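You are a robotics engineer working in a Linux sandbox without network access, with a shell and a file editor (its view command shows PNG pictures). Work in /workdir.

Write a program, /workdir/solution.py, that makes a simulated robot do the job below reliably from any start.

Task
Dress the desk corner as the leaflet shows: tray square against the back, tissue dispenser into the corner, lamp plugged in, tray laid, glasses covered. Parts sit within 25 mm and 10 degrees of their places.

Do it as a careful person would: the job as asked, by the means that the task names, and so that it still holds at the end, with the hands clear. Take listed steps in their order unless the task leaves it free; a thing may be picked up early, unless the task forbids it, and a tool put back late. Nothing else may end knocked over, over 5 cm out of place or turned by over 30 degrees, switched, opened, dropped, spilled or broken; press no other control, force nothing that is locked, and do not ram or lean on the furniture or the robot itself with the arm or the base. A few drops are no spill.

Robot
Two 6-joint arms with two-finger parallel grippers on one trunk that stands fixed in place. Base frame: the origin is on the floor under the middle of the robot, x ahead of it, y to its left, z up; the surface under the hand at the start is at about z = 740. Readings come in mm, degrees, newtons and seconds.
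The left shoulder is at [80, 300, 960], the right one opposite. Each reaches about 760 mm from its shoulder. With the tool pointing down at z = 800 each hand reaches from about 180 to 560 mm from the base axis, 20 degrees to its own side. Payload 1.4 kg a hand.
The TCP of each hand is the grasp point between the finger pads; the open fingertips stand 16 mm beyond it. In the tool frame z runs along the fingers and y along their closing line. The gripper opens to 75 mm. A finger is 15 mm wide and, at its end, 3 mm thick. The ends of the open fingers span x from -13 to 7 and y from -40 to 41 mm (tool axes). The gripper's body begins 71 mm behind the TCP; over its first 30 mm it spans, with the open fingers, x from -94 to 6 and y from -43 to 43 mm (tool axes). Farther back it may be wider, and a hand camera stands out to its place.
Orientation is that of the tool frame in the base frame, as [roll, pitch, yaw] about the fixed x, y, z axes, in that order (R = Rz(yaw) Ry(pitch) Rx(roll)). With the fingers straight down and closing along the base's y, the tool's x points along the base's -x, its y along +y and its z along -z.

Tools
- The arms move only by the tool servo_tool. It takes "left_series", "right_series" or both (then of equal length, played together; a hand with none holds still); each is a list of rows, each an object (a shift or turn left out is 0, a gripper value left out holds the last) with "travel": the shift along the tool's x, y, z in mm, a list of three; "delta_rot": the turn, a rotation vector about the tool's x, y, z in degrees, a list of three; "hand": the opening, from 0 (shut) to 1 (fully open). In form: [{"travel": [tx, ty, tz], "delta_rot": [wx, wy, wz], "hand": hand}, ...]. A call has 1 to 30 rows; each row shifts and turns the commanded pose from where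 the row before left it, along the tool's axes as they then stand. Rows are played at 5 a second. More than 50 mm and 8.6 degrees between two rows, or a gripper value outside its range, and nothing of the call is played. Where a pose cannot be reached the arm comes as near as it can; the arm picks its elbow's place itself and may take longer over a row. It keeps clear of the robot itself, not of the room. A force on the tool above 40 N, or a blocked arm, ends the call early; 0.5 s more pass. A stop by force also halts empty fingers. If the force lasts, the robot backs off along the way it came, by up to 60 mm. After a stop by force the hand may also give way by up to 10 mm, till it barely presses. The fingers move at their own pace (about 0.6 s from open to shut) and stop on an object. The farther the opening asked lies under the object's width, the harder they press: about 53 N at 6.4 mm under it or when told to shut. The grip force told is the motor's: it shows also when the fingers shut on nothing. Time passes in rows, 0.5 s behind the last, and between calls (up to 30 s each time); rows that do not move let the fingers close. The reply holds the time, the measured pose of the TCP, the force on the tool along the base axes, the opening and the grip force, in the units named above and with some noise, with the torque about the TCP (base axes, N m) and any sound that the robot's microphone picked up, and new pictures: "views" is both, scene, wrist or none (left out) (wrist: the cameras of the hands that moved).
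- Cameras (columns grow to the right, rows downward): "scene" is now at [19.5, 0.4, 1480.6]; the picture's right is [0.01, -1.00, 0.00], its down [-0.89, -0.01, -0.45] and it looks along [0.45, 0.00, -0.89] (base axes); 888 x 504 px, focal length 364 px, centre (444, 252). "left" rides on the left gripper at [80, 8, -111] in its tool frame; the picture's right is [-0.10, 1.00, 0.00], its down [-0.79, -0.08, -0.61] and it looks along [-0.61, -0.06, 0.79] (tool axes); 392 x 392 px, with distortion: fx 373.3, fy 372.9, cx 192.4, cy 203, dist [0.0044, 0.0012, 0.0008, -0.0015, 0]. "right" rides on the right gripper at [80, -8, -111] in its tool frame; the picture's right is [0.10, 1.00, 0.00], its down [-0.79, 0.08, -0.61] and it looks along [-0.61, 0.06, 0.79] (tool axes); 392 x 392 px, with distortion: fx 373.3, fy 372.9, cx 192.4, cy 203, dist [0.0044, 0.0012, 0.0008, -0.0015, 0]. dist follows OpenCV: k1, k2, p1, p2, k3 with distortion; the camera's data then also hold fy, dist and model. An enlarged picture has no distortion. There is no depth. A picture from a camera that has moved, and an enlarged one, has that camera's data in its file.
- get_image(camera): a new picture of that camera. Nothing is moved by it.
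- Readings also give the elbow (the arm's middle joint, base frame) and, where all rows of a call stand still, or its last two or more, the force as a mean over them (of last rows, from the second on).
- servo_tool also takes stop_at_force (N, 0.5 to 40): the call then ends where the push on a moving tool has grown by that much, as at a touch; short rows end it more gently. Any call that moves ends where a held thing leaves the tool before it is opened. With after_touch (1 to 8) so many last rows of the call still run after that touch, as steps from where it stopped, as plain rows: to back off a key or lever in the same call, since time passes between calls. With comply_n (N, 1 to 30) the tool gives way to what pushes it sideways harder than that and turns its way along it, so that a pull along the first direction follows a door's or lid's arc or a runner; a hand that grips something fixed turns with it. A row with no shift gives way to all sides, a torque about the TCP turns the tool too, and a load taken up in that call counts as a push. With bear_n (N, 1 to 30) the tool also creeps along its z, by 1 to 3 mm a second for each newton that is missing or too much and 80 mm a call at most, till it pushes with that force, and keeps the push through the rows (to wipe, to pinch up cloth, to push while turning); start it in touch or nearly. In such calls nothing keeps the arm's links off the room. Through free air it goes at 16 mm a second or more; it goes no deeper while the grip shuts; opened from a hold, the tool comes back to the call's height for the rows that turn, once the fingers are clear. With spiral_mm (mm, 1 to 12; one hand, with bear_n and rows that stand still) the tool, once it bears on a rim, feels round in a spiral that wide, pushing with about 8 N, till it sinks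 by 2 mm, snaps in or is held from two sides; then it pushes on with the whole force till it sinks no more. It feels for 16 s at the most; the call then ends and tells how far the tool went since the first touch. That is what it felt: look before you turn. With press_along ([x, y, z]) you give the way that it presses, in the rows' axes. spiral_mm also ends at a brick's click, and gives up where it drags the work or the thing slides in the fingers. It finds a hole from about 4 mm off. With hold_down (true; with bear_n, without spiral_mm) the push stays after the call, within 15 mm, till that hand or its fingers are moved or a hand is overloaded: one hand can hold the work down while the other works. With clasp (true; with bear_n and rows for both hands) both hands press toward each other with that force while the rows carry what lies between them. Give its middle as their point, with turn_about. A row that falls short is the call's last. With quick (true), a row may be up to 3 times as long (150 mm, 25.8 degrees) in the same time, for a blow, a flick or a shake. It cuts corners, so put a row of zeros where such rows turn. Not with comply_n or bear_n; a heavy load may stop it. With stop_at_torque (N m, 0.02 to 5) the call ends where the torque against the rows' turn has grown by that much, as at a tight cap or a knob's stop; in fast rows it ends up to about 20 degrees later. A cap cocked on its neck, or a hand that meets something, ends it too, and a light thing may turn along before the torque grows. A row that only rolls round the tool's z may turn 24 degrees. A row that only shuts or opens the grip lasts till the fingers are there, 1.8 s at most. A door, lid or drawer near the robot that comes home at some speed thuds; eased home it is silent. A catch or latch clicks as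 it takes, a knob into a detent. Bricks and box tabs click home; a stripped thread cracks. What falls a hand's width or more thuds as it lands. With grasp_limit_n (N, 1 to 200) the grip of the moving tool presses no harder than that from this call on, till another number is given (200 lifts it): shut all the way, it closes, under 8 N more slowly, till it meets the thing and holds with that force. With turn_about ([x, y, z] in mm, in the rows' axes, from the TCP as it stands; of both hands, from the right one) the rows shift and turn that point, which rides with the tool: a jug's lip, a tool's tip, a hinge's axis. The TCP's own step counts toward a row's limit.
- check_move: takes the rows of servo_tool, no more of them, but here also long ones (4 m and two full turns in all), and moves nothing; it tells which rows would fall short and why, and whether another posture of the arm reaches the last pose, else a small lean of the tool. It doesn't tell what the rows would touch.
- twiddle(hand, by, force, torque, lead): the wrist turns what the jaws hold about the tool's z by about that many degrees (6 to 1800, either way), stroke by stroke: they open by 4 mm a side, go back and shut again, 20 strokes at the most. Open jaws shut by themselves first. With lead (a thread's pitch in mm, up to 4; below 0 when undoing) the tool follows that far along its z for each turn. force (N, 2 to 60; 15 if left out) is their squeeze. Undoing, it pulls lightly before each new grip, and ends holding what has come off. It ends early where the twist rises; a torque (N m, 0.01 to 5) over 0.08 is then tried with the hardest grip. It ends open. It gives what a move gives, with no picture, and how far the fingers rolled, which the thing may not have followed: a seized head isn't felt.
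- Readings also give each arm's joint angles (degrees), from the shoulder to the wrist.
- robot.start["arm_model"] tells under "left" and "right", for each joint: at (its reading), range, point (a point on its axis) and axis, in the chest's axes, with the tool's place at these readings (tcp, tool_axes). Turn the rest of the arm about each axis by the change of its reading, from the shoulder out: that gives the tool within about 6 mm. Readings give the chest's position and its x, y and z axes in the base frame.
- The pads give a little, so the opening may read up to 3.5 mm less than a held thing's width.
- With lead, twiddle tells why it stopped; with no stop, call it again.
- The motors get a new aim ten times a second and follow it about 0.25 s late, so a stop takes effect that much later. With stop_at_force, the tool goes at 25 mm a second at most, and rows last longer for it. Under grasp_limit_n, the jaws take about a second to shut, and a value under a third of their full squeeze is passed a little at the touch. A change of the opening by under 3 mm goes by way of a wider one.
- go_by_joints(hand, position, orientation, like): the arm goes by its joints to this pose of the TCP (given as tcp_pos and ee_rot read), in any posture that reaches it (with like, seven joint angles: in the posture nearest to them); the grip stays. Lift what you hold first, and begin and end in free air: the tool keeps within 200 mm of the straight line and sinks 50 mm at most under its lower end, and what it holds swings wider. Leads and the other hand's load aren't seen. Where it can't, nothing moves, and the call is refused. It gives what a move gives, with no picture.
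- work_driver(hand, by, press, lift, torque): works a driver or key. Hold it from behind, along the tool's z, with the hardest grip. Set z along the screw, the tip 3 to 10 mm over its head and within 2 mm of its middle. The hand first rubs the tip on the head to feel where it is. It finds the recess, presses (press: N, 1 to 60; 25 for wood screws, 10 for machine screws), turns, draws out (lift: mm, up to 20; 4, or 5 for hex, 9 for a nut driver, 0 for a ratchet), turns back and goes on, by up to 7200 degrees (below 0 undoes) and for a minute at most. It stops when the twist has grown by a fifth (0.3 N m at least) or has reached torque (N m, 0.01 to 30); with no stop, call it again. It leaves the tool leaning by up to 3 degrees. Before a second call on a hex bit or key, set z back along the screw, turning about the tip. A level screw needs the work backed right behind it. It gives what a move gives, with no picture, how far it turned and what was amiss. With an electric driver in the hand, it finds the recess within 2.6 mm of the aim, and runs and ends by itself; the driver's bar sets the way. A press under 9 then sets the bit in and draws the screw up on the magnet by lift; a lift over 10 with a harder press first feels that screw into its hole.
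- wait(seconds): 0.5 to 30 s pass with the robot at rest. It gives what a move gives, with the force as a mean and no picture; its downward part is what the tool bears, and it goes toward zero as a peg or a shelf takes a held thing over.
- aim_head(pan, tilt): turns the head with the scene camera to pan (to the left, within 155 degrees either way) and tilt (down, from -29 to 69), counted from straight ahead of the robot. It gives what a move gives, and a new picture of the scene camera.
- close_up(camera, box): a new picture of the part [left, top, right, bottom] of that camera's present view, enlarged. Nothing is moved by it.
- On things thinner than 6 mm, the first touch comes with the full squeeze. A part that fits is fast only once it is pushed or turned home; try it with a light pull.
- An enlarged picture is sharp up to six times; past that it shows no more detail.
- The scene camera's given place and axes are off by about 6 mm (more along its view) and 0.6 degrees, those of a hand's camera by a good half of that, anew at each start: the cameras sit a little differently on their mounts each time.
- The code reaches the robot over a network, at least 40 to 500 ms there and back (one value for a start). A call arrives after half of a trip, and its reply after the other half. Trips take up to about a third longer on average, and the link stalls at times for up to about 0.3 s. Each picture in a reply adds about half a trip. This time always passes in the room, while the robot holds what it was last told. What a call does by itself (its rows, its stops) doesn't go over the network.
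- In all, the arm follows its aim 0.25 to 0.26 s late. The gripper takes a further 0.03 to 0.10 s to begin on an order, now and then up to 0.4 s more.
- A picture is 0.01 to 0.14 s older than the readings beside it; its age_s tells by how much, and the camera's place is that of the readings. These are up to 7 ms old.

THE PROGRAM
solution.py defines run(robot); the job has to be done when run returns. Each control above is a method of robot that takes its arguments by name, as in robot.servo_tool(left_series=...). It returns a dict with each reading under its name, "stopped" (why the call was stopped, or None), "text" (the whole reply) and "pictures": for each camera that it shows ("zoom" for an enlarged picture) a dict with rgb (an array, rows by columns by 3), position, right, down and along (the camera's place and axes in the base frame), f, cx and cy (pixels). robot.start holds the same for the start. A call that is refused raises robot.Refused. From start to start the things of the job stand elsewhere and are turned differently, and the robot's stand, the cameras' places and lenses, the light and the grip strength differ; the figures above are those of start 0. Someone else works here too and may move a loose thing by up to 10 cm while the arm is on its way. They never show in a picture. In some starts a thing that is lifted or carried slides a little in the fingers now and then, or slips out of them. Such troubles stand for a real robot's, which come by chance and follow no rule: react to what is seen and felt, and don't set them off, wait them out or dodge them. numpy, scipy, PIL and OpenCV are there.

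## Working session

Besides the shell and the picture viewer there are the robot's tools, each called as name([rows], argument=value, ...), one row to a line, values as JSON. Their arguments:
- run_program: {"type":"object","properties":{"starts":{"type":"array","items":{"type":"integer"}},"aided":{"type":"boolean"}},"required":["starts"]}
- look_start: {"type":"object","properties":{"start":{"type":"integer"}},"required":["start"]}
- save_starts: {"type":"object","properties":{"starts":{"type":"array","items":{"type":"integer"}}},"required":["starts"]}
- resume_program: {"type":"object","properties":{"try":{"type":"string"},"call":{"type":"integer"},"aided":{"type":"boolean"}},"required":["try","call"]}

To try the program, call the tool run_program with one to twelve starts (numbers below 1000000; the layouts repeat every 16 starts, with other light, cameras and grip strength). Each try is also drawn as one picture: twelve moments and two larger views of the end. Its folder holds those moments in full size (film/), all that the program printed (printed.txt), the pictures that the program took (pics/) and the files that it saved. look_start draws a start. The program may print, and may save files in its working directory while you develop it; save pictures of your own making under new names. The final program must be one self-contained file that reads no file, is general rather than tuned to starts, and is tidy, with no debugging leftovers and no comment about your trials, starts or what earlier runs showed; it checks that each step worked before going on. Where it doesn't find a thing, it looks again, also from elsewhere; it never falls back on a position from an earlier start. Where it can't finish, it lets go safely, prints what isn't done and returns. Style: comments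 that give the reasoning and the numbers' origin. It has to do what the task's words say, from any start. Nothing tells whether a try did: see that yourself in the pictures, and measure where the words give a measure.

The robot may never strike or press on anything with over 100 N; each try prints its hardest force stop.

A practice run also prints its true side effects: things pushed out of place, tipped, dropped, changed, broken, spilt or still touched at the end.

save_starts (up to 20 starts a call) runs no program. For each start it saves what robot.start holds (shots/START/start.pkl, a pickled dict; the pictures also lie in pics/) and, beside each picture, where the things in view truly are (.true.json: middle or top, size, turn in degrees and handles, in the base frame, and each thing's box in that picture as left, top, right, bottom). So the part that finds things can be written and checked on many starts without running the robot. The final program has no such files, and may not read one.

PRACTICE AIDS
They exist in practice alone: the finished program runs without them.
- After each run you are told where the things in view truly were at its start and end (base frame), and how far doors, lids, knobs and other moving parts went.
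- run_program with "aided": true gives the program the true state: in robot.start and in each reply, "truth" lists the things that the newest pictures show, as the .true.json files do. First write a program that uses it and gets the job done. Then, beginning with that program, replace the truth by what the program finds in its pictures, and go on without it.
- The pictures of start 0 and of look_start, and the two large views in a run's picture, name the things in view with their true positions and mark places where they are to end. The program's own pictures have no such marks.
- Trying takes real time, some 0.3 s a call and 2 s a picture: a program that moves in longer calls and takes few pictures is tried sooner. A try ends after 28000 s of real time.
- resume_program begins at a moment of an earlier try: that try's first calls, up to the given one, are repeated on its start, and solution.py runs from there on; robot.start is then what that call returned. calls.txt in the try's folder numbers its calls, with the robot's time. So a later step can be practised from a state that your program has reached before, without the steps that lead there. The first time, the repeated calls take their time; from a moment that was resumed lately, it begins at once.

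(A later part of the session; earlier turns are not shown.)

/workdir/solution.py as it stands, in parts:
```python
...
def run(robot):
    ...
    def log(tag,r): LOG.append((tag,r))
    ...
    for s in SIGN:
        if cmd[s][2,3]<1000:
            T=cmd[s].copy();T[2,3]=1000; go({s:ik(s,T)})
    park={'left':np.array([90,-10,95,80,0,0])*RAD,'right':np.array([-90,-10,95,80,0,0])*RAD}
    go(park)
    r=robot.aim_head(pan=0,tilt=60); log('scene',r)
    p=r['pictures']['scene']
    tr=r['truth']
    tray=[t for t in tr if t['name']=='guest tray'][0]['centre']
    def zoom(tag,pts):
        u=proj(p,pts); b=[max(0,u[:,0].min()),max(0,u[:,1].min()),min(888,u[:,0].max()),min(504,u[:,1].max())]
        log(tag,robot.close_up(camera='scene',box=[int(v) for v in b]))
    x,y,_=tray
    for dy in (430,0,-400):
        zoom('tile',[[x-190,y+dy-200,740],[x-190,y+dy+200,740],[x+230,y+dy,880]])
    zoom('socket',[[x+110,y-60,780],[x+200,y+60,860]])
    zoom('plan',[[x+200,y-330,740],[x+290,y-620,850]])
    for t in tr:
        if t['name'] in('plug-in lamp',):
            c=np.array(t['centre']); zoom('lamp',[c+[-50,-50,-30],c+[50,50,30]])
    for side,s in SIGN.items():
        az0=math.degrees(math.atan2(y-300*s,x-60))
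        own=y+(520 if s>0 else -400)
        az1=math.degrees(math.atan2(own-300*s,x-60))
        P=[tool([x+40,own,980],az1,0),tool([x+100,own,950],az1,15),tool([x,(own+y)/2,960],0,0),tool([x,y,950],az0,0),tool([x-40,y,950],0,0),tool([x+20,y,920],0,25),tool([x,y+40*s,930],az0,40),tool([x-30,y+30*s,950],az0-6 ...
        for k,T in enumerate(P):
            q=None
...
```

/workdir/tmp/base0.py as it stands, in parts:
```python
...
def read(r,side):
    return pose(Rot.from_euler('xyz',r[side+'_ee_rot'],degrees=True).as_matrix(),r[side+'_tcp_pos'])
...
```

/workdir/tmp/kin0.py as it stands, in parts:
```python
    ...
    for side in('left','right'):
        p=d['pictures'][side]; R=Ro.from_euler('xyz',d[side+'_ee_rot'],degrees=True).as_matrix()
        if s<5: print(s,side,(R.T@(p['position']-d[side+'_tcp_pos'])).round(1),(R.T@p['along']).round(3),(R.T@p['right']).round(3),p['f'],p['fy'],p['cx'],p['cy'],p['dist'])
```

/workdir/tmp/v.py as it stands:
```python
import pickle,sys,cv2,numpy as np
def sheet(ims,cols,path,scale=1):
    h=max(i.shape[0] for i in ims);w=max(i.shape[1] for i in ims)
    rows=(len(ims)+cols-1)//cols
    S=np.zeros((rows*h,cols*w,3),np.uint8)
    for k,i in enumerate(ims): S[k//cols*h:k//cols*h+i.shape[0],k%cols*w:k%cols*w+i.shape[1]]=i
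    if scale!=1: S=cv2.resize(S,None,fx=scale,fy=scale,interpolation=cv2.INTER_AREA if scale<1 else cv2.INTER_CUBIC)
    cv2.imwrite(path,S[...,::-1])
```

View /workdir/tmp/a.png

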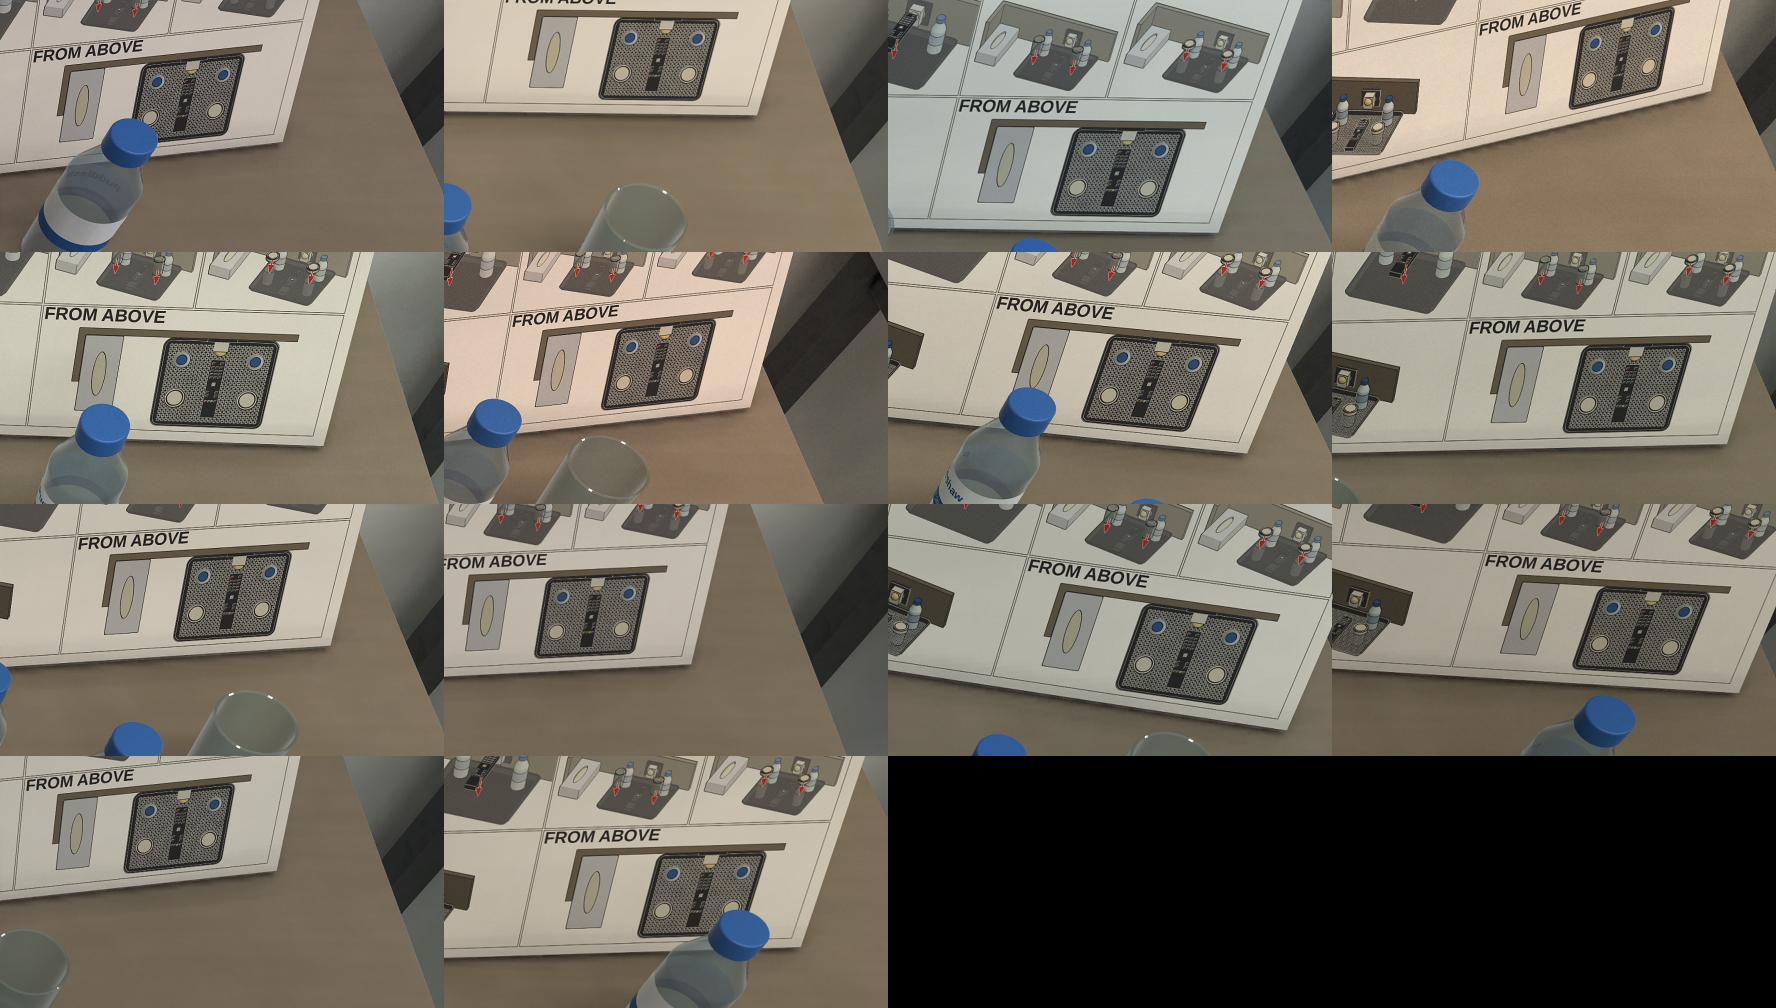

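```bash
cd /workdir; cat > tmp/plan.py <<'E'
import sys;sys.path.insert(0,'tmp')
from v import *
def get(s): return [r['pictures']['zoom']['rgb'] for t,r in pickle.load(open(f'data/log{s}.pkl','rb')) if t=='plan'][0]
ref=get(2)
H=cv2.getPerspectiveTransform(np.float32([[140,197],[727,203],[648,452],[86,436]]),np.float32([[0,0],[1600,0],[1600,700],[0,700]]))
R=cv2.warpPerspective(ref,H,(1600,700),flags=cv2.INTER_CUBIC)
sift=cv2.SIFT_create();k0,d0=sift.detectAndCompute(ref,None)
acc=[]
for s in (0,1,2,3,4,5,6,7,8,9,10,11,13,14):
    im=get(s);k,d=sift.detectAndCompute(im,None)
    m=[a for a,b in cv2.BFMatcher().knnMatch(d,d0,k=2) if a.distance<.75*b.distance]
    G,inl=cv2.findHomography(np.float32([k[a.queryIdx].pt for a in m]),np.float32([k0[a.trainIdx].pt for a in m]),cv2.RANSAC,2)
    w=cv2.warpPerspective(im,H@G,(1600,700),flags=cv2.INTER_CUBIC).astype(float); acc.append(w/np.median(w[300:600,600:700],(0,1))*200)
A=np.median(acc,0).clip(0,255).astype(np.uint8)
for x in range(0,1600,100): cv2.line(A,(x,0),(x,12),(255,0,0),1); cv2.putText(A,str(x),(x+2,24),0,.4,(255,0,0))
for y in range(0,700,100): cv2.line(A,(0,y),(12,y),(255,0,0),1); cv2.putText(A,str(y),(14,y+4),0,.4,(255,0,0))
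cv2.imwrite('tmp/a.png',A[...,::-1])
E
python3 tmp/plan.py
```

```text
(no output)
```

View /workdir/tmp/a.png

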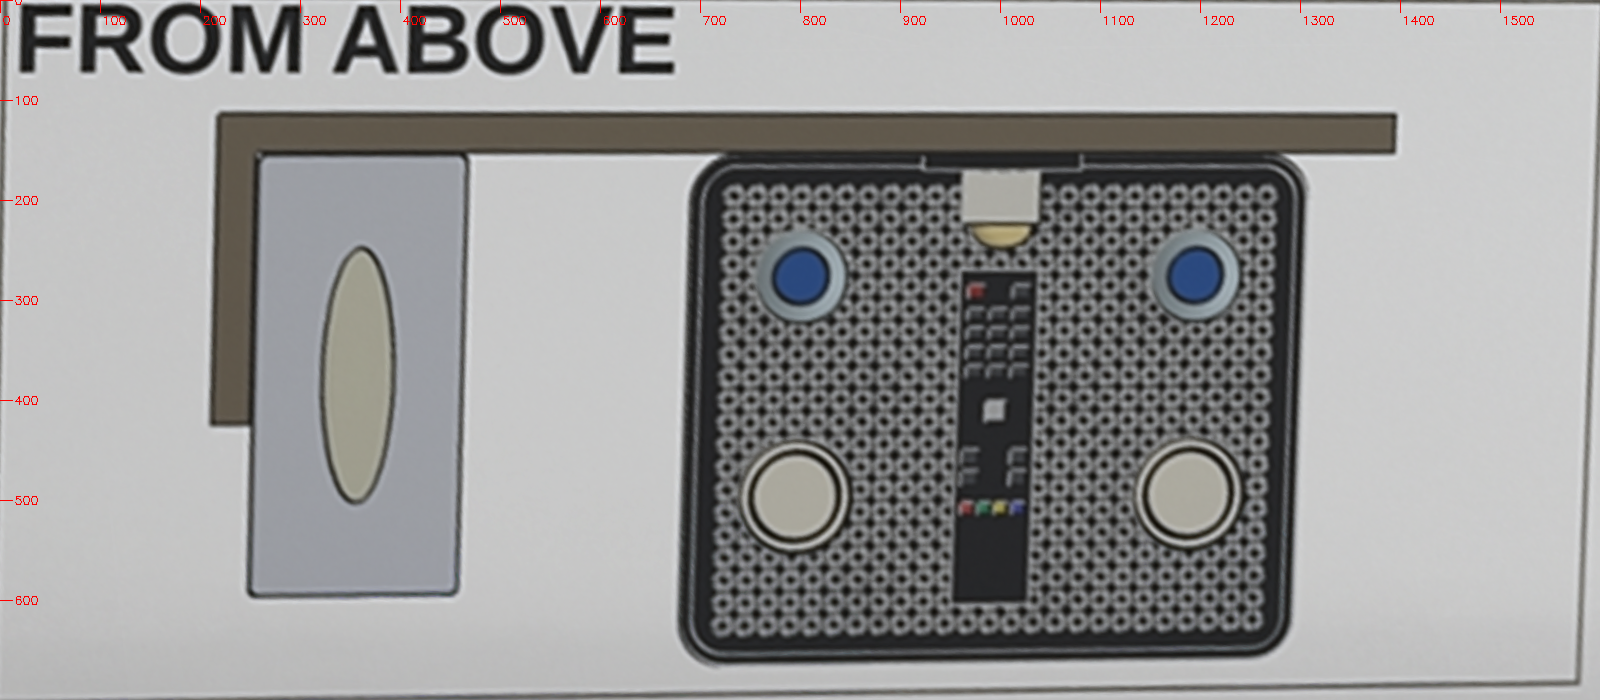

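```bash
cd /workdir
cat > tmp/geo.py <<'E'
import sys;sys.path.insert(0,'tmp')
from v import *
L=pickle.load(open('data/log0.pkl','rb'))
T=[r['pictures']['zoom'] for t,r in L if 'zoom' in r['pictures']]
def ray(p,u,v): return p['along']+p['right']*(u-p['cx'])/p['f']+p['down']*(v-p['cy'])/p['f']
def onz(p,u,v,z): d=ray(p,u,v); return (p['position']+d*(z-p['position'][2])/d[2]).round(1)
def onx(p,u,v,x): d=ray(p,u,v); return (p['position']+d*(x-p['position'][0])/d[0]).round(1)
p=T[0]
c=onz(p,581,137,740);print(c,onx(p,513,35,c[0]),onz(p,551,260,740),onz(p,529,260,740))
print('plate',onz(p,345,455,890),onz(T[2],559,971-504,890))
p=T[1];e=onz(p,1532-888,139,740);print(e,onx(p,1573-888,37,e[0]))
p=T[3]
for uv in [(1328,733),(1328,705),(1288,755),(1367,755),(1222,733),(1435,733),(1150,620),(1514,620),(1157,828),(1494,828)]: print(uv,onx(p,uv[0]-888,uv[1]-504,e[0]-8))
print(onz(T[1],1643-888,415,757),onz(T[2],538,666-504,877))
E
python3 tmp/geo.py
```

```text
[514.3 361.9 740. ] [514.3 364.3 901.2] [374.2 362.1 740. ] [374.2 383.1 740. ]
plate [158.3 396.6 890. ] [ 149.8 -427.1  890. ]
[ 511.4 -242.1  740. ] [ 511.4 -239.7  901.4]
(1328, 733) [503.4 -27.3 822.4]
(1328, 705) [503.4 -27.  833.6]
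(1288, 755) [503.4 -17.9 813.4]
(1367, 755) [503.4 -37.  813.4]
(1222, 733) [503.4  -1.9 822.4]
(1435, 733) [503.4 -52.9 822.4]
(1150, 620) [503.4  14.6 866.1]
(1514, 620) [503.4 -68.5 866.1]
(1157, 828) [503.4  14.3 782.2]
(1494, 828) [503.4 -69.9 782.2]
[ 221.1 -292.6  757. ] [ 398.6 -509.8  877. ]
```

```bash
cd /workdir; cat > src/a_geometry.py <<'E'
import math

import cv2
import numpy as np
from scipy.spatial.transform import Rotation

# ---------------------------------------------------------------------------
# Geometry helpers.  Lengths are mm, angles radians, poses 4x4 matrices.
# ---------------------------------------------------------------------------
DEG = math.pi / 180
UP = np.array([0.0, 0.0, 1.0])


def rot_x(a):
    c, s = math.cos(a), math.sin(a)
    return np.array([[1, 0, 0], [0, c, -s], [0, s, c]])


def rot_y(a):
    c, s = math.cos(a), math.sin(a)
    return np.array([[c, 0, s], [0, 1, 0], [-s, 0, c]])


def rot_z(a):
    c, s = math.cos(a), math.sin(a)
    return np.array([[c, -s, 0], [s, c, 0], [0, 0, 1]])


def rot_of(vector):
    return cv2.Rodrigues(np.asarray(vector, float))[0]


def vector_of(R):
    return Rotation.from_matrix(R[:3, :3]).as_rotvec()


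def pose(R=None, p=(0, 0, 0)):
    T = np.eye(4)
    if R is not None:
        T[:3, :3] = R
    T[:3, 3] = p
    return T


def shift(x=0.0, y=0.0, z=0.0):
    return pose(None, (x, y, z))


def twist(v):
    """Pose from three shifts and a rotation vector."""
    return pose(rot_of(v[3:6]), v[:3])


def twist_of(T):
    return np.r_[T[:3, 3], vector_of(T)]


def inv(T):
    return pose(T[:3, :3].T, -T[:3, :3].T @ T[:3, 3])


def apply(T, points):
    return np.asarray(points, float) @ T[:3, :3].T + T[:3, 3]


def moved(T, by):
    """T shifted along the base axes."""
    return pose(T[:3, :3], T[:3, 3] + by)


def blend(A, B, t):
    """The pose a fraction t along the straight way from A to B."""
    turn = rot_of(t * vector_of(A[:3, :3].T @ B[:3, :3]))
    return pose(A[:3, :3] @ turn, A[:3, 3] + t * (B[:3, 3] - A[:3, 3]))


def yaw_of(T):
    return math.atan2(T[1, 0], T[0, 0])


def tilt_of(T):
    return math.acos(min(1.0, T[2, 2]))


def wrap(a, period=2 * math.pi):
    return (a + period / 2) % period - period / 2


def norm(v):
    return float(np.linalg.norm(v))


def unit(v):
    return v / np.maximum(np.linalg.norm(v, axis=-1, keepdims=True), 1e-9)


class Solid:
    """A convex body, as the half spaces  normal . p <= offset."""

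    def __init__(self, normals, offsets):
        self.normals, self.offsets = np.asarray(normals, float), np.asarray(offsets, float)

    def at(self, T):
        normals = self.normals @ T[:3, :3].T
        return Solid(normals, self.offsets + normals @ T[:3, 3])

    def distance(self, points):
        """Never more than the true distance; negative inside."""
        return (points @ self.normals.T - self.offsets).max(-1)

    def hides(self, eye, points, grow=0.0):
        """Whether the sight lines from the eye to the points pass through the body."""
        room = self.offsets + grow - self.normals @ eye
        rate = (points - eye) @ self.normals.T
        t = room / np.where(np.abs(rate) < 1e-9, 1e-9, rate)
        enter = np.where(rate < 0, t, 0).max(-1)
        leave = np.where(rate >= 0, t, 1).min(-1)
        return enter < np.minimum(leave, 1)


def box(low, high):
    return Solid(np.vstack([np.eye(3), -np.eye(3)]), np.r_[high, -np.asarray(low, float)])


def cone(r0, z0, r1, z1, sides=12):
    a = np.arange(sides) * 2 * math.pi / sides
    slope = (r1 - r0) / (z1 - z0)
    scale = math.hypot(1, slope)
    walls = np.c_[np.cos(a), np.sin(a), np.full(sides, -slope)] / scale
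    return Solid(np.vstack([walls, UP, -UP]), np.r_[np.full(sides, (r0 - slope * z0) / scale), z1, -z0])
E
cat > src/b_vision.py <<'E'


# ---------------------------------------------------------------------------
# Fitting outlines to pictures
# ---------------------------------------------------------------------------
# What is expected across an edge, going from outside to inside: weights on
# (brightness, warmth) whose sum has to rise there.  ANY takes every step.
ANY, BRIGHT, DARK, COOL, WARM = range(5)
STEP_OF = np.array([[0, 0], [1, 0], [-1, 0], [0, -1], [0, 1]], np.float32)


class View:
    """A picture as a pinhole camera at pose T (x right, y down, z ahead)."""

    def __init__(self, picture, T=None):
        rgb = np.ascontiguousarray(picture["rgb"])
        # The given centre counts from the picture's edge, not from the first pixel's middle.
        self.f, self.centre = picture["f"], np.array([picture["cx"], picture["cy"]]) - 0.5
        if "dist" in picture:
            K = np.array([[self.f, 0, self.centre[0]], [0, self.f, self.centre[1]], [0, 0, 1]])
            lens = K.copy()
            lens[1, 1] = picture.get("fy", self.f)
            maps = cv2.initUndistortRectifyMap(lens, np.asarray(picture["dist"], float), None, K,
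                                               rgb.shape[1::-1], cv2.CV_32FC1)
            rgb = cv2.remap(rgb, *maps, cv2.INTER_LINEAR, borderMode=cv2.BORDER_REPLICATE)
        self.rgb, self.size = rgb, np.array(rgb.shape[1::-1])
        axes = Rotation.from_matrix(np.array([picture[k] for k in ("right", "down", "along")]).T)
        self.given = pose(axes.as_matrix(), picture["position"])
        self.T = self.given if T is None else T
        self.screens = []  # solids in the camera's frame that block the sight
        # Logarithms make steps independent of the light's strength and colour cast.  The
        # offset of 25 grey levels keeps the grain of dark parts from counting as colour.
        smooth = cv2.GaussianBlur(rgb.astype(np.float32), (0, 0), 0.8) + 25
        self.log = np.log(smooth)
        warmth = cv2.GaussianBlur(self.log[..., 0] - self.log[..., 2], (0, 0), 0.6)
        self.maps = np.dstack([np.sqrt(smooth.mean(2) / np.median(smooth)) * 2, 2 * warmth])

    @property
    def eye(self):
        return self.T[:3, 3]

    def project(self, points, T=None):
        T = self.T if T is None else T
        p = (np.asarray(points, float) - T[:3, 3]) @ T[:3, :3]
        return self.centre + self.f * p[..., :2] / np.maximum(p[..., 2:], 1.0)

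    def rays(self, pixels):
        xy = (np.asarray(pixels, float) - self.centre) / self.f
        return np.concatenate([xy, np.ones_like(xy[..., :1])], -1) @ self.T[:3, :3].T

    def on_level(self, pixels, z):
        d = self.rays(pixels)
        return self.eye + d * (z - self.eye[2]) / np.minimum(d[..., 2:], -1e-3)

    def sees(self, points, solids=(), T=None, border=2):
        T = self.T if T is None else T
        pixels, local = self.project(points, T), apply(inv(T), points)
        seen = (pixels > border).all(-1) & (pixels < self.size - 1 - border).all(-1) & (local[..., 2] > 30)
        for solid in solids:
            seen &= ~solid.hides(T[:3, 3], points, 1.0)
        for solid in self.screens:
            seen &= ~solid.hides(np.zeros(3), local)
        return seen

    def sample(self, image, pixels):
        flat = np.asarray(pixels, np.float32).reshape(-1, 2)
        count = len(flat)
        flat = np.resize(flat, (count // 4096 + 1, 4096 if count >= 4096 else count + 1, 2))
        values = cv2.remap(image, flat, None, cv2.INTER_LINEAR, borderMode=cv2.BORDER_REPLICATE)
        return values.reshape((-1,) + image.shape[2:])[:count].reshape(pixels.shape[:-1] + image.shape[2:])


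def edges(points, along, inward, kind):
    """Edge samples, one row each: place, direction, the way to the inside, expected step."""
    points = np.atleast_2d(points)
    return np.hstack([points, np.broadcast_to(along, points.shape), np.broadcast_to(inward, points.shape),
                      np.full((len(points), 1), kind)])


def placed(T, E):
    R = T[:3, :3].T
    return np.hstack([apply(T, E[:, :3]), E[:, 3:6] @ R, E[:, 6:9] @ R, E[:, 9:]])


def line(a, b, inward, kind, count):
    a, b = np.asarray(a, float), np.asarray(b, float)
    t = (np.arange(count)[:, None] + 0.5) / count
    return edges(a + t * (b - a), unit(b - a), inward, kind)


def ring(r, z, kind, count=32, start=0.0, span=2 * math.pi, ry=None):
    a = start + (np.arange(count) + 0.5) * span / count
    c, s, zero, ry = np.cos(a), np.sin(a), np.zeros(count), r if ry is None else ry
    return edges(np.c_[r * c, ry * s, zero + z], unit(np.c_[-r * s, ry * c, zero]), -np.c_[c, s, zero], kind)


def rounded(hx, hy, radius, z, kind, spacing):
    """A level rectangle with rounded corners."""
    parts = []
    for k in range(4):
        a, b = (hx, hy) if k % 2 == 0 else (hy, hx)
        side = line((a, radius - b, z), (a, b - radius, z), (-1, 0, 0), kind, max(2, round(2 * b / spacing)))
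        corner = placed(shift(a - radius, b - radius), ring(radius, z, kind, 3, 0, math.pi / 2))
        parts.append(placed(pose(rot_z(k * math.pi / 2)), np.vstack([side, corner])))
    return np.vstack(parts)


def flanks(r0, z0, r1, z1, eye, kind, count):
    """The two outline edges of an upright cone as the eye sees them."""
    slope = (r1 - r0) / (z1 - z0)
    half = math.acos(np.clip((r0 + slope * (eye[2] - z0)) / max(math.hypot(eye[0], eye[1]), 1), -1, 1))
    parts = []
    for a in (math.atan2(eye[1], eye[0]) + half, math.atan2(eye[1], eye[0]) - half):
        c, s = math.cos(a), math.sin(a)
        parts.append(line((r0 * c, r0 * s, z0), (r1 * c, r1 * s, z1), (-c, -s, 0), kind, count))
    return np.vstack(parts)


def arc(r, z, eye, kind, near=True, count=12, span=150 * DEG):
    """The part of a level circle on the eye's side, or on the far side."""
    return ring(r, z, kind, count, math.atan2(eye[1], eye[0]) - span / 2 + (0 if near else math.pi), span)


def block(low, high, radius, eye, kind, spacing):
    """The outline of a box with rounded edges as the eye sees it."""
    low, high = np.asarray(low, float), np.asarray(high, float)
    parts = []
    for axis in range(3):
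        i, j = (axis + 1) % 3, (axis + 2) % 3
        for si in (-1, 1):
            for sj in (-1, 1):
                core = np.zeros(3)
                core[i] = high[i] - radius if si > 0 else low[i] + radius
                core[j] = high[j] - radius if sj > 0 else low[j] + radius
                di, dj = si * (eye[i] - core[i]) - radius, sj * (eye[j] - core[j]) - radius
                if (di > 0) == (dj > 0):
                    continue
                out = np.zeros(3)
                out[i], out[j] = si * abs(dj), sj * abs(di)
                out = unit(out)
                a, b = core + radius * out, core + radius * out
                a[axis], b[axis] = low[axis] + radius + 1, high[axis] - radius - 1
                parts.append(line(a, b, -out, kind, max(3, round((high[axis] - low[axis]) / spacing))))
    return np.vstack(parts)


def in_picture(view, E, T=None):
    """Pixels of edge samples, and their normals there, pointing inward."""
    pixels = view.project(E[:, :3], T)
    along = unit(view.project(E[:, :3] + E[:, 3:6], T) - pixels)
    normal = np.c_[-along[:, 1], along[:, 0]]
    side = ((view.project(E[:, :3] + E[:, 6:9], T) - pixels) * normal).sum(1)
    return pixels, normal * np.where(side < 0, -1, 1)[:, None]


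def strength(steps, kinds):
    """How strongly steps in (brightness, warmth) speak for edges of these kinds."""
    size = np.sqrt((steps ** 2).sum(-1))
    wanted = (steps * STEP_OF[kinds]).sum(-1)
    return np.where(kinds == ANY, size, np.clip(2 * wanted, 0, size))


def seek_edges(view, pixels, normal, kinds, reach):
    """Offset along each normal of the best step within reach (pixels), and its strength."""
    t = np.arange(-math.ceil(reach) - 2, math.ceil(reach) + 3)
    along = np.c_[normal[:, 1], -normal[:, 0]]
    spots = pixels[:, None] + t[:, None] * normal[:, None]
    profile = sum(view.sample(view.maps, spots + k * along[:, None]) for k in (-1.5, 0, 1.5)) / 3
    power = strength(profile[:, 2:] - profile[:, :-2], kinds[:, None])
    before, here, after = power[:, :-2], power[:, 1:-1], power[:, 2:]
    t = t[2:-2]
    # Among clear steps the nearest should win rather than the hardest, hence the root.
    merit = np.where((here >= before) & (here > after), np.sqrt(here), 0) * np.exp(-0.7 * (t / reach) ** 2)
    k, n = merit.argmax(1), np.arange(len(pixels))
    before, here, after = before[n, k], here[n, k], after[n, k]
    offset = t[k] + np.clip(0.5 * (before - after) / np.minimum(before - 2 * here + after, -1e-6), -0.5, 0.5)
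    return offset, np.where(merit[n, k] > 0, here, 0)


class Fit:
    """Result of fit_edges: parameters, their information matrix, and how much of the outline agreed."""

    def __init__(self, x, information, agreeing, seen):
        self.x, self.information, self.agreeing, self.seen = x, information, agreeing, seen
        self.share = agreeing / max(seen, 1)


def fit_edges(model, x, spread, reaches, prior=None):
    """Adjust x till the model's edges lie on the pictures' edges.

    model(x) lists (view, camera pose, edges, solids in the way).  spread is the expected error of
    the prior (x if none is given); reaches are the search ranges of the rounds, in pixels.
    """
    x, spread = np.array(x, float), np.array(spread, float)
    prior = x.copy() if prior is None else prior
    information, agreeing, seen = np.diag(spread ** -2), 0, 0
    steps = np.minimum(spread * 1e-4, 1e-4)
    for reach in reaches:
        parts = model(x)
        nudged = [model(x + np.eye(len(x))[k] * steps[k]) for k in range(len(x))]
        rows, misses, powers = [], [], []
        for n, (view, T, E, solids) in enumerate(parts):
            if any(len(other[n][2]) != len(E) for other in nudged):
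                continue
            keep = view.sees(E[:, :3], solids, T)
            if not keep.any():
                continue
            pixels, normal = in_picture(view, E[keep], T)
            miss, power = seek_edges(view, pixels, normal, E[keep, 9].astype(int), reach)
            rows.append(np.stack([((view.project(other[n][2][keep, :3], other[n][1]) - pixels) * normal).sum(1)
                                  for other in nudged], 1) / steps)
            misses.append(miss)
            powers.append(power)
        if not rows:
            return Fit(x, information, 0, 0)
        J, miss, power = np.vstack(rows), np.concatenate(misses), np.concatenate(powers)
        clear = np.clip((power - 0.015) / 0.06, 0, 1)  # grain alone gives steps of about 0.015
        dx = np.zeros(len(x))
        for scale in (reach, reach * 0.6, reach * 0.4, reach * 0.3):
            weight = clear / (1 + ((miss - J @ dx) / max(scale, 0.8)) ** 2) ** 2 / max(1.0, reach / 3) ** 2
            information = J.T @ (J * weight[:, None])
            dx = np.linalg.solve(information + np.diag(spread ** -2), J.T @ (weight * miss) + (prior - x) / spread ** 2)
        x = x + dx
        agreeing, seen = float((clear * (np.abs(miss - J @ dx) < 1.5)).sum()), len(miss)
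    return Fit(x, information, agreeing, seen)


def edge_scores(view, pixels, normal, kinds, blur):
    """For samples at many trial places (last axes: sample, xy): edge evidence from 0 to 1."""
    steps = view.sample(view.maps, pixels + blur * normal) - view.sample(view.maps, pixels - blur * normal)
    return np.minimum(strength(steps, kinds) / 0.3, 1)
E
cat > tmp/geo.py <<'E'
import sys;sys.path.insert(0,'tmp')
from v import *
exec(open('src/a_geometry.py').read()+open('src/b_vision.py').read())
TABLE=740
D0=dict(tr_z=17,tr_r=25,tr_x=164,tr_y=133.5,ti_r=3,ti_a=67,ti_b=19,ti_x=114,ti_y=54,ti_h=58,co_ring=23,co_top=29,co_bot=30.5,cap_r=15,cap_z0=123,bo_r=24.5,bo_foot=23,bo_w=65,bo_wb=42,bo_b=32,
 tu_top=27,tu_bot=23,bd_h=160,bd_t=20,bd_l=390,bd_r=210,bd_s=140,so_z=81,so_t=8,so_w=43,so_r=25.5,so_e=11.1,so_l=-9,so_y=9.5,so_er=3.9,so_lr=3,
 pl_x=150,pl_y=410,la_x0=-14,la_x1=12,la_r=4,re_r=4,re_h=17,re_w=14.5)
def models(name,eye,d):
    if name=='guest tray': return rounded(d['tr_x'],d['tr_y'],d['tr_r'],d['tr_z'],DARK,12)
    if name=='tissue dispenser': return np.vstack([block((-d['ti_x'],-d['ti_y'],0),(d['ti_x'],d['ti_y'],d['ti_h']),d['ti_r'],eye,BRIGHT,10),ring(d['ti_a'],d['ti_h'],DARK,32,ry=d['ti_b'])])
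    if name=='glass cover': return np.vstack([ring(d['co_ring']+.5,17,DARK),arc(d['co_top'],17,eye,BRIGHT,False),arc(d['co_bot'],0,eye,BRIGHT)])
    if name=='mini water bottle': return np.vstack([arc(d['cap_r'],137,eye,COOL,False),arc(d['cap_r'],d['cap_z0'],eye,COOL),flanks(d['bo_r'],10,d['bo_r'],80,eye,COOL,10),arc(d['bo_foot'],0,eye,COOL),arc(d['bo_r'],d['bo_w'],eye,DARK),arc(d['bo_r'],d['bo_wb'],eye,BRIGHT),arc(d['bo_r'],d['bo_b'],eye,COOL)])
    if name=='small tumbler': return np.vstack([arc(d['tu_top'],82,eye,COOL,False),arc(d['tu_bot'],0,eye,COOL),flanks(d['tu_bot'],0,d['tu_top'],82,eye,COOL,12)])
    if name=='plug-in lamp': return block((d['la_x0'],-21,0),(d['la_x1'],21,62),d['la_r'],eye,BRIGHT,4)
    if name=='television handset': return np.vstack([block((-88,-21,0),(88,21,d['re_h']),d['re_r'],eye,DARK,8),placed(shift(d['re_w']),rounded(6,6,1,19,BRIGHT,4))])
def corner(d):
    h,t,l,r,s=[d[k] for k in('bd_h','bd_t','bd_l','bd_r','bd_s')]
    F=pose(np.array([[0,0,-1],[0,1,0],[1,0,0.]]),(-d['so_t'],0,d['so_z']))
    return np.vstack([line((0,-r,h),(0,l,h),(1,0,0),BRIGHT,40),line((t,-r,h),(t,l,h),(-1,0,0),ANY,40),line((0,-r,0),(0,l,0),(0,0,1),DARK,40),
      line((0,-r,0),(0,-r,h),(0,1,0),DARK,14),line((0,l,0),(0,l,h),(0,1,0),ANY,10),line((-s,l,h),(0,l,h),(0,1,0),BRIGHT,12),line((-s,l+t,h),(0,l+t,h),(0,-1,0),ANY,12),line((-s,l,0),(0,l,0),(0,1,0),DARK,12),line((-s,l+t,0),(-s,l+t,h),(0,-1,0),ANY,12),
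      placed(F,np.vstack([ring(d['so_r'],0,BRIGHT),placed(shift(d['so_e']),ring(d['so_er'],0,DARK,10))]+[placed(shift(d['so_l'],k*d['so_y']),ring(d['so_lr'],0,DARK,10)) for k in(-1,1)])),
      line((0,-38,d['so_z']+d['so_w']),(0,38,d['so_z']+d['so_w']),(0,0,-1),DARK,8),line((-d['so_t']+1,-38,d['so_z']-d['so_w']),(-d['so_t']+1,38,d['so_z']-d['so_w']),(0,0,1),DARK,8)]+[line((-d['so_t']+1,k*d['so_w'],d['so_z']-38),(-d['so_t']+1,k*d['so_w'],d['so_z']+38),(0,-k,0),DARK,8) for k in(-1,1)])
def plate(d):
    x,y=d['pl_x'],d['pl_y']
    return np.vstack([line((x,-y,890),(x,y,890),(-1,0,0),DARK,40)]+[line((x-30,k*y,890),(x,k*y,890),(0,-k,0),DARK,8) for k in(-1,1)])
def Tof(t):
    yaw=t['yaw']+(90 if t['name']=='plug-in lamp' else -90 if 'handset' in t['name'] else 0)
    return pose(rot_z(yaw*DEG),t['centre'][:2]+[TABLE])
def draw(v,E,T=None,col=(255,0,0),im=None):
    im=v.rgb.copy() if im is None else im
    for u in v.project(E[v.sees(E[:,:3],(),T),:3],T): cv2.circle(im,(int(u[0]*16),int(u[1]*16)),16,col,-1,cv2.LINE_AA,4)
    return im
if __name__=='__main__':
  res=[];cams={}
  try: D0.update(pickle.load(open('tmp/dims.pkl','rb')))
  except: pass
  for s in map(int,sys.argv[1:]):
    L=pickle.load(open(f'data/log{s}.pkl','rb'))
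    tr=[r for t,r in L if t=='scene'][0]['truth']; tr=[t for t in tr if t['name']!='leaflet']
    for t in tr:
        if 'handset' in t['name']: t['yaw']+=180
    V=[View(r['pictures']['zoom']) for t,r in L if t in('tile','socket','lamp')]
    # camera first, by coarse shift on tiles
    v=V[1]; E=np.vstack([placed(Tof(t),models(t['name'],apply(inv(Tof(t)),v.eye),D0)) for t in tr]); E=E[v.sees(E[:,:3])]
    px,n=in_picture(v,E); g=np.stack(np.meshgrid(np.arange(-24,25,1.5),np.arange(-24,25,1.5)),-1).reshape(-1,2)
    b=g[edge_scores(v,px+g[:,None],n,E[:,9].astype(int),2).mean(1).argmax()]
    x=np.array([0,0,0,b[1]/v.f,-b[0]/v.f,0])
    def m(x): 
        T=v.given@twist(x); return [(w,T,np.vstack([placed(Tof(t),models(t['name'],apply(inv(Tof(t)),v.eye),D0)) for t in tr]),[]) for w in V[:3]]
    f=fit_edges(m,x,[6]*3+[.01]*3,[10,6,4,3]); c=f.x
    # socket
    w=V[3]; w.T=w.given@twist(c); g=w.rgb.mean(2); nl,lab,st,ce=cv2.connectedComponentsWithStats((g>g.max()*.75).astype(np.uint8)); 
    sc=[st[k,4]*(g[max(0,st[k,1]-15),int(ce[k,0])]<45) for k in range(1,nl)]; P=w.on_level(ce[1+np.argmax(sc)],821)
    keys=list(D0); nt=len(tr)
    def m(x):
        d=dict(zip(keys,x[9:])); T=v.given@twist(x[:6]); y=x[9+len(keys):].reshape(-1,3)
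        Ts=[Tof(t)@pose(rot_z(y[k,2]),(y[k,0],y[k,1],0)) for k,t in enumerate(tr)]
        E=np.vstack([placed(A,models(t['name'],apply(inv(A),v.eye),d)) for A,t in zip(Ts,tr)]+[placed(pose(rot_z(x[8]),(x[6],x[7],TABLE)),corner(d)),plate(d)])
        return [(w,T,E,[]) for w in V]
    x0=np.r_[c,P[0]+8,P[1],0,[D0[k] for k in keys],[0,0,0]*nt]
    sp=np.r_[[6]*3+[.01]*3,5,5,.02,[3 if k!='pl_y' else 10 for k in keys],np.ravel([[.3,.3,.005] if 'lamp' not in t['name'] else [.3,.3,.005] for t in tr])]
    f=fit_edges(m,x0,sp,[12,8,5,3,2.5])
    print(s,f.x[:3].round(1),(f.x[3:6]/DEG).round(2),f.x[6:8].round(1),round(f.x[8]/DEG,2),round(f.share,2))
    res.append(f.x[9:9+len(keys)])
    y=f.x[9+len(keys):].reshape(-1,3)
    cams[s]=dict(cam=f.x[:6],corner=pose(rot_z(f.x[8]),(f.x[6],f.x[7],TABLE)),things=[(t['name'],Tof(t)@pose(rot_z(y[k,2]),(y[k,0],y[k,1],0))) for k,t in enumerate(tr)])
    if len(res)==1: sheet([draw(w,E,T) for w,T,E,_ in m(f.x)][:4],2,'tmp/a.png')
  res=np.array(res); print(' '.join(f'{k}={a:.1f}~{b:.1f}' for k,a,b in zip(keys,np.median(res,0),res.std(0))))
  if len(res)>5: pickle.dump(dict(zip(keys,np.median(res,0))),open('tmp/dims.pkl','wb')); pickle.dump(cams,open('tmp/cams.pkl','wb'))
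E
time python3 tmp/geo.py 0 3
```

```text
0 [-1.7 -0.2  2.8] [ 0.01 -1.03 -0.35] [512.1 -10.4] 0.0 0.0
3 [-5.1  6.3  5.6] [-0.53  0.26  0.34] [562.7  -9.9] 0.0 0.0
tr_z=17.0~0.0 tr_r=25.0~0.0 tr_x=164.0~0.0 tr_y=133.5~0.0 ti_r=3.0~0.0 ti_a=67.0~0.0 ti_b=19.0~0.0 ti_x=114.0~0.0 ti_y=54.0~0.0 ti_h=58.0~0.0 co_ring=23.0~0.0 co_top=29.0~0.0 co_bot=30.5~0.0 cap_r=15.0~0.0 cap_z0=123.0~0.0 bo_r=24.5~0.0 bo_foot=23.0~0.0 bo_w=65.0~0.0 bo_wb=42.0~0.0 bo_b=32.0~0.0 tu_top=27.0~0.0 tu_bot=23.0~0.0 bd_h=160.0~0.0 bd_t=20.0~0.0 bd_l=390.0~0.0 bd_r=210.0~0.0 bd_s=140.0~0.0 so_z=81.0~0.0 so_t=8.0~0.0 so_w=43.0~0.0 so_r=25.5~0.0 so_e=11.1~0.0 so_l=-9.0~0.0 so_y=9.5~0.0 so_er=3.9~0.0 so_lr=3.0~0.0 pl_x=150.0~0.0 pl_y=410.0~0.0 la_x0=-14.0~0.0 la_x1=12.0~0.0 la_r=4.0~0.0 re_r=4.0~0.0 re_h=17.0~0.0 re_w=14.5~0.0
real	0m5.057s
user	0m4.007s
sys	0m0.415s
```

View /workdir/tmp/a.png

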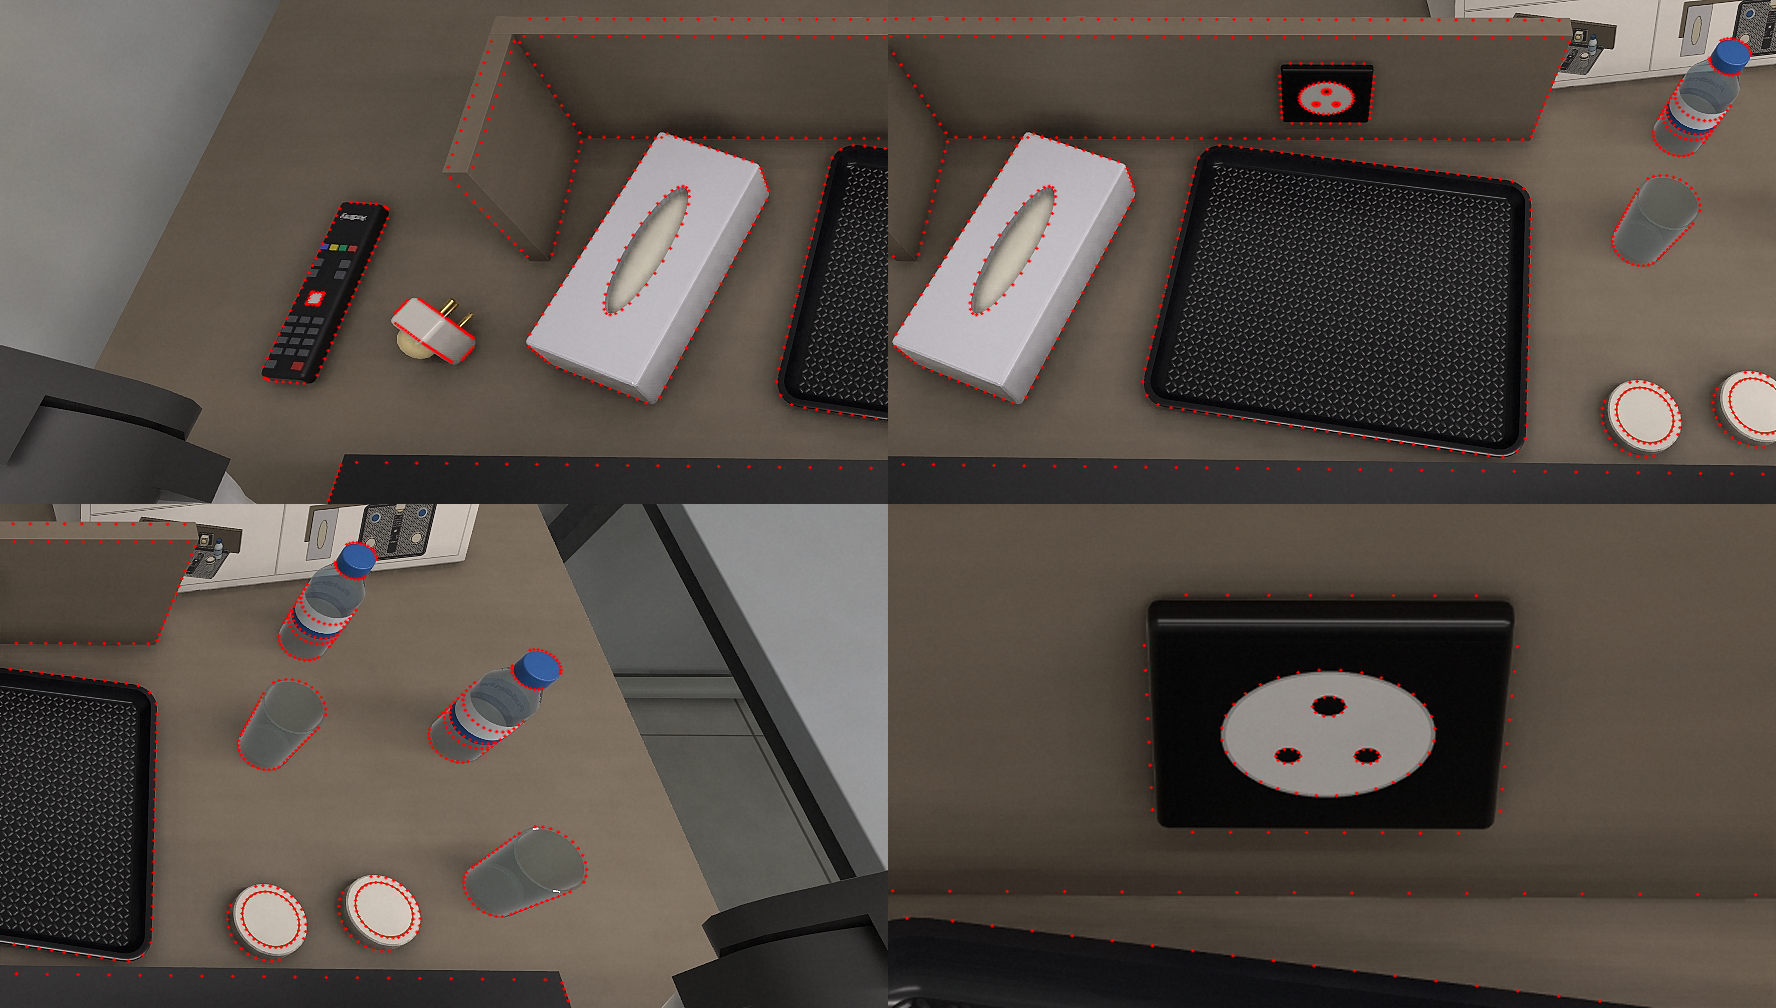

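```bash
cd /workdir; sed -i 's|max(2, round(2 \* b / spacing))|int(2 * b / spacing + 1.1)|; s|max(3, round((high\[axis\] - low\[axis\]) / spacing))|int((high[axis] - low[axis]) / spacing + 2.1)|' src/b_vision.py; sed -i 's/pl_x=150/pl_x=155/' tmp/geo.py; python3 tmp/geo.py 0 1 2 3 4 5 6 7 8 9 10 11 13 14 >/dev/null;  time python3 tmp/geo.py 0 1 2 3 4 5 6 7 8 9 10 11 13 14
```

```text
0 [-2.5 -3.2  3.2] [-0.22 -1.   -0.33] [510.1 -10.1] 0.01 0.95
1 [-1.1 -2.7 -8.6] [-0.27  0.31 -0.12] [509.8  90.2] 0.01 0.93
2 [-1.  -0.1  4.2] [-0.29 -0.33  0.22] [609.9 -60.6] -0.03 0.94
3 [-5.   6.2  6. ] [-0.54  0.25  0.31] [560.4  -9.7] 0.03 0.93
4 [-0.2 -2.5 12.2] [-0.61  0.11  0.16] [510.  190.4] 0.01 0.91
5 [ 0.3 -1.7 -9.9] [-0.12  0.36  0.11] [560.  -10.3] -0.01 0.95
6 [-7.3  4.1 -2.3] [-0.36  0.26 -0.16] [660.1 -60.1] -0.02 0.92
7 [-0.3 -4.4  2.1] [-0.23 -0.34 -0.03] [609.7 -10.1] 0.02 0.95
8 [-2.6  5.6  2.9] [ 0.28  0.06 -0.29] [559.6  40.2] 0.06 0.93
9 [-7.4 -4.5 -9.9] [ 0.62  0.31 -0.28] [509.8  90.3] 0.04 0.88
10 [-2.   2.7  5.6] [-0.11  0.19 -0.34] [560.   40.3] 0.06 0.92
11 [-1.8 -3.3  6.1] [-0.04 -0.34 -0.21] [509.8 -10.1] 0.01 0.85
13 [ -2.8  -1.  -13.7] [-0.45 -0.29 -0.43] [510.   90.2] 0.03 0.89
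14 [-4.3  0.4 13.1] [ 0.37 -0.07  0.08] [509.9 -60.4] 0.0 0.9
tr_z=18.8~1.9 tr_r=23.6~0.3 tr_x=162.8~1.1 tr_y=131.7~1.1 ti_r=3.6~0.4 ti_a=65.5~0.0 ti_b=18.3~0.0 ti_x=113.9~0.2 ti_y=53.9~0.2 ti_h=57.9~0.3 co_ring=23.8~0.0 co_top=29.5~0.1 co_bot=23.4~1.7 cap_r=13.8~0.2 cap_z0=122.3~0.5 bo_r=24.7~0.0 bo_foot=22.5~0.5 bo_w=75.8~3.5 bo_wb=49.6~0.4 bo_b=40.2~0.4 tu_top=26.9~0.1 tu_bot=23.4~0.1 bd_h=165.4~0.1 bd_t=20.0~0.1 bd_l=390.0~0.2 bd_r=209.7~0.2 bd_s=139.5~0.1 so_z=83.0~0.2 so_t=8.0~0.2 so_w=41.5~0.2 so_r=25.6~0.0 so_e=12.0~0.0 so_l=-8.1~0.0 so_y=9.5~0.0 so_er=3.7~0.0 so_lr=2.9~0.0 pl_x=155.6~0.3 pl_y=410.2~0.5 la_x0=-15.6~0.6 la_x1=12.6~0.5 la_r=5.0~0.1 re_r=5.3~0.5 re_h=18.0~0.6 re_w=14.4~0.6
real	0m56.889s
user	1m3.428s
sys	0m0.497s
```

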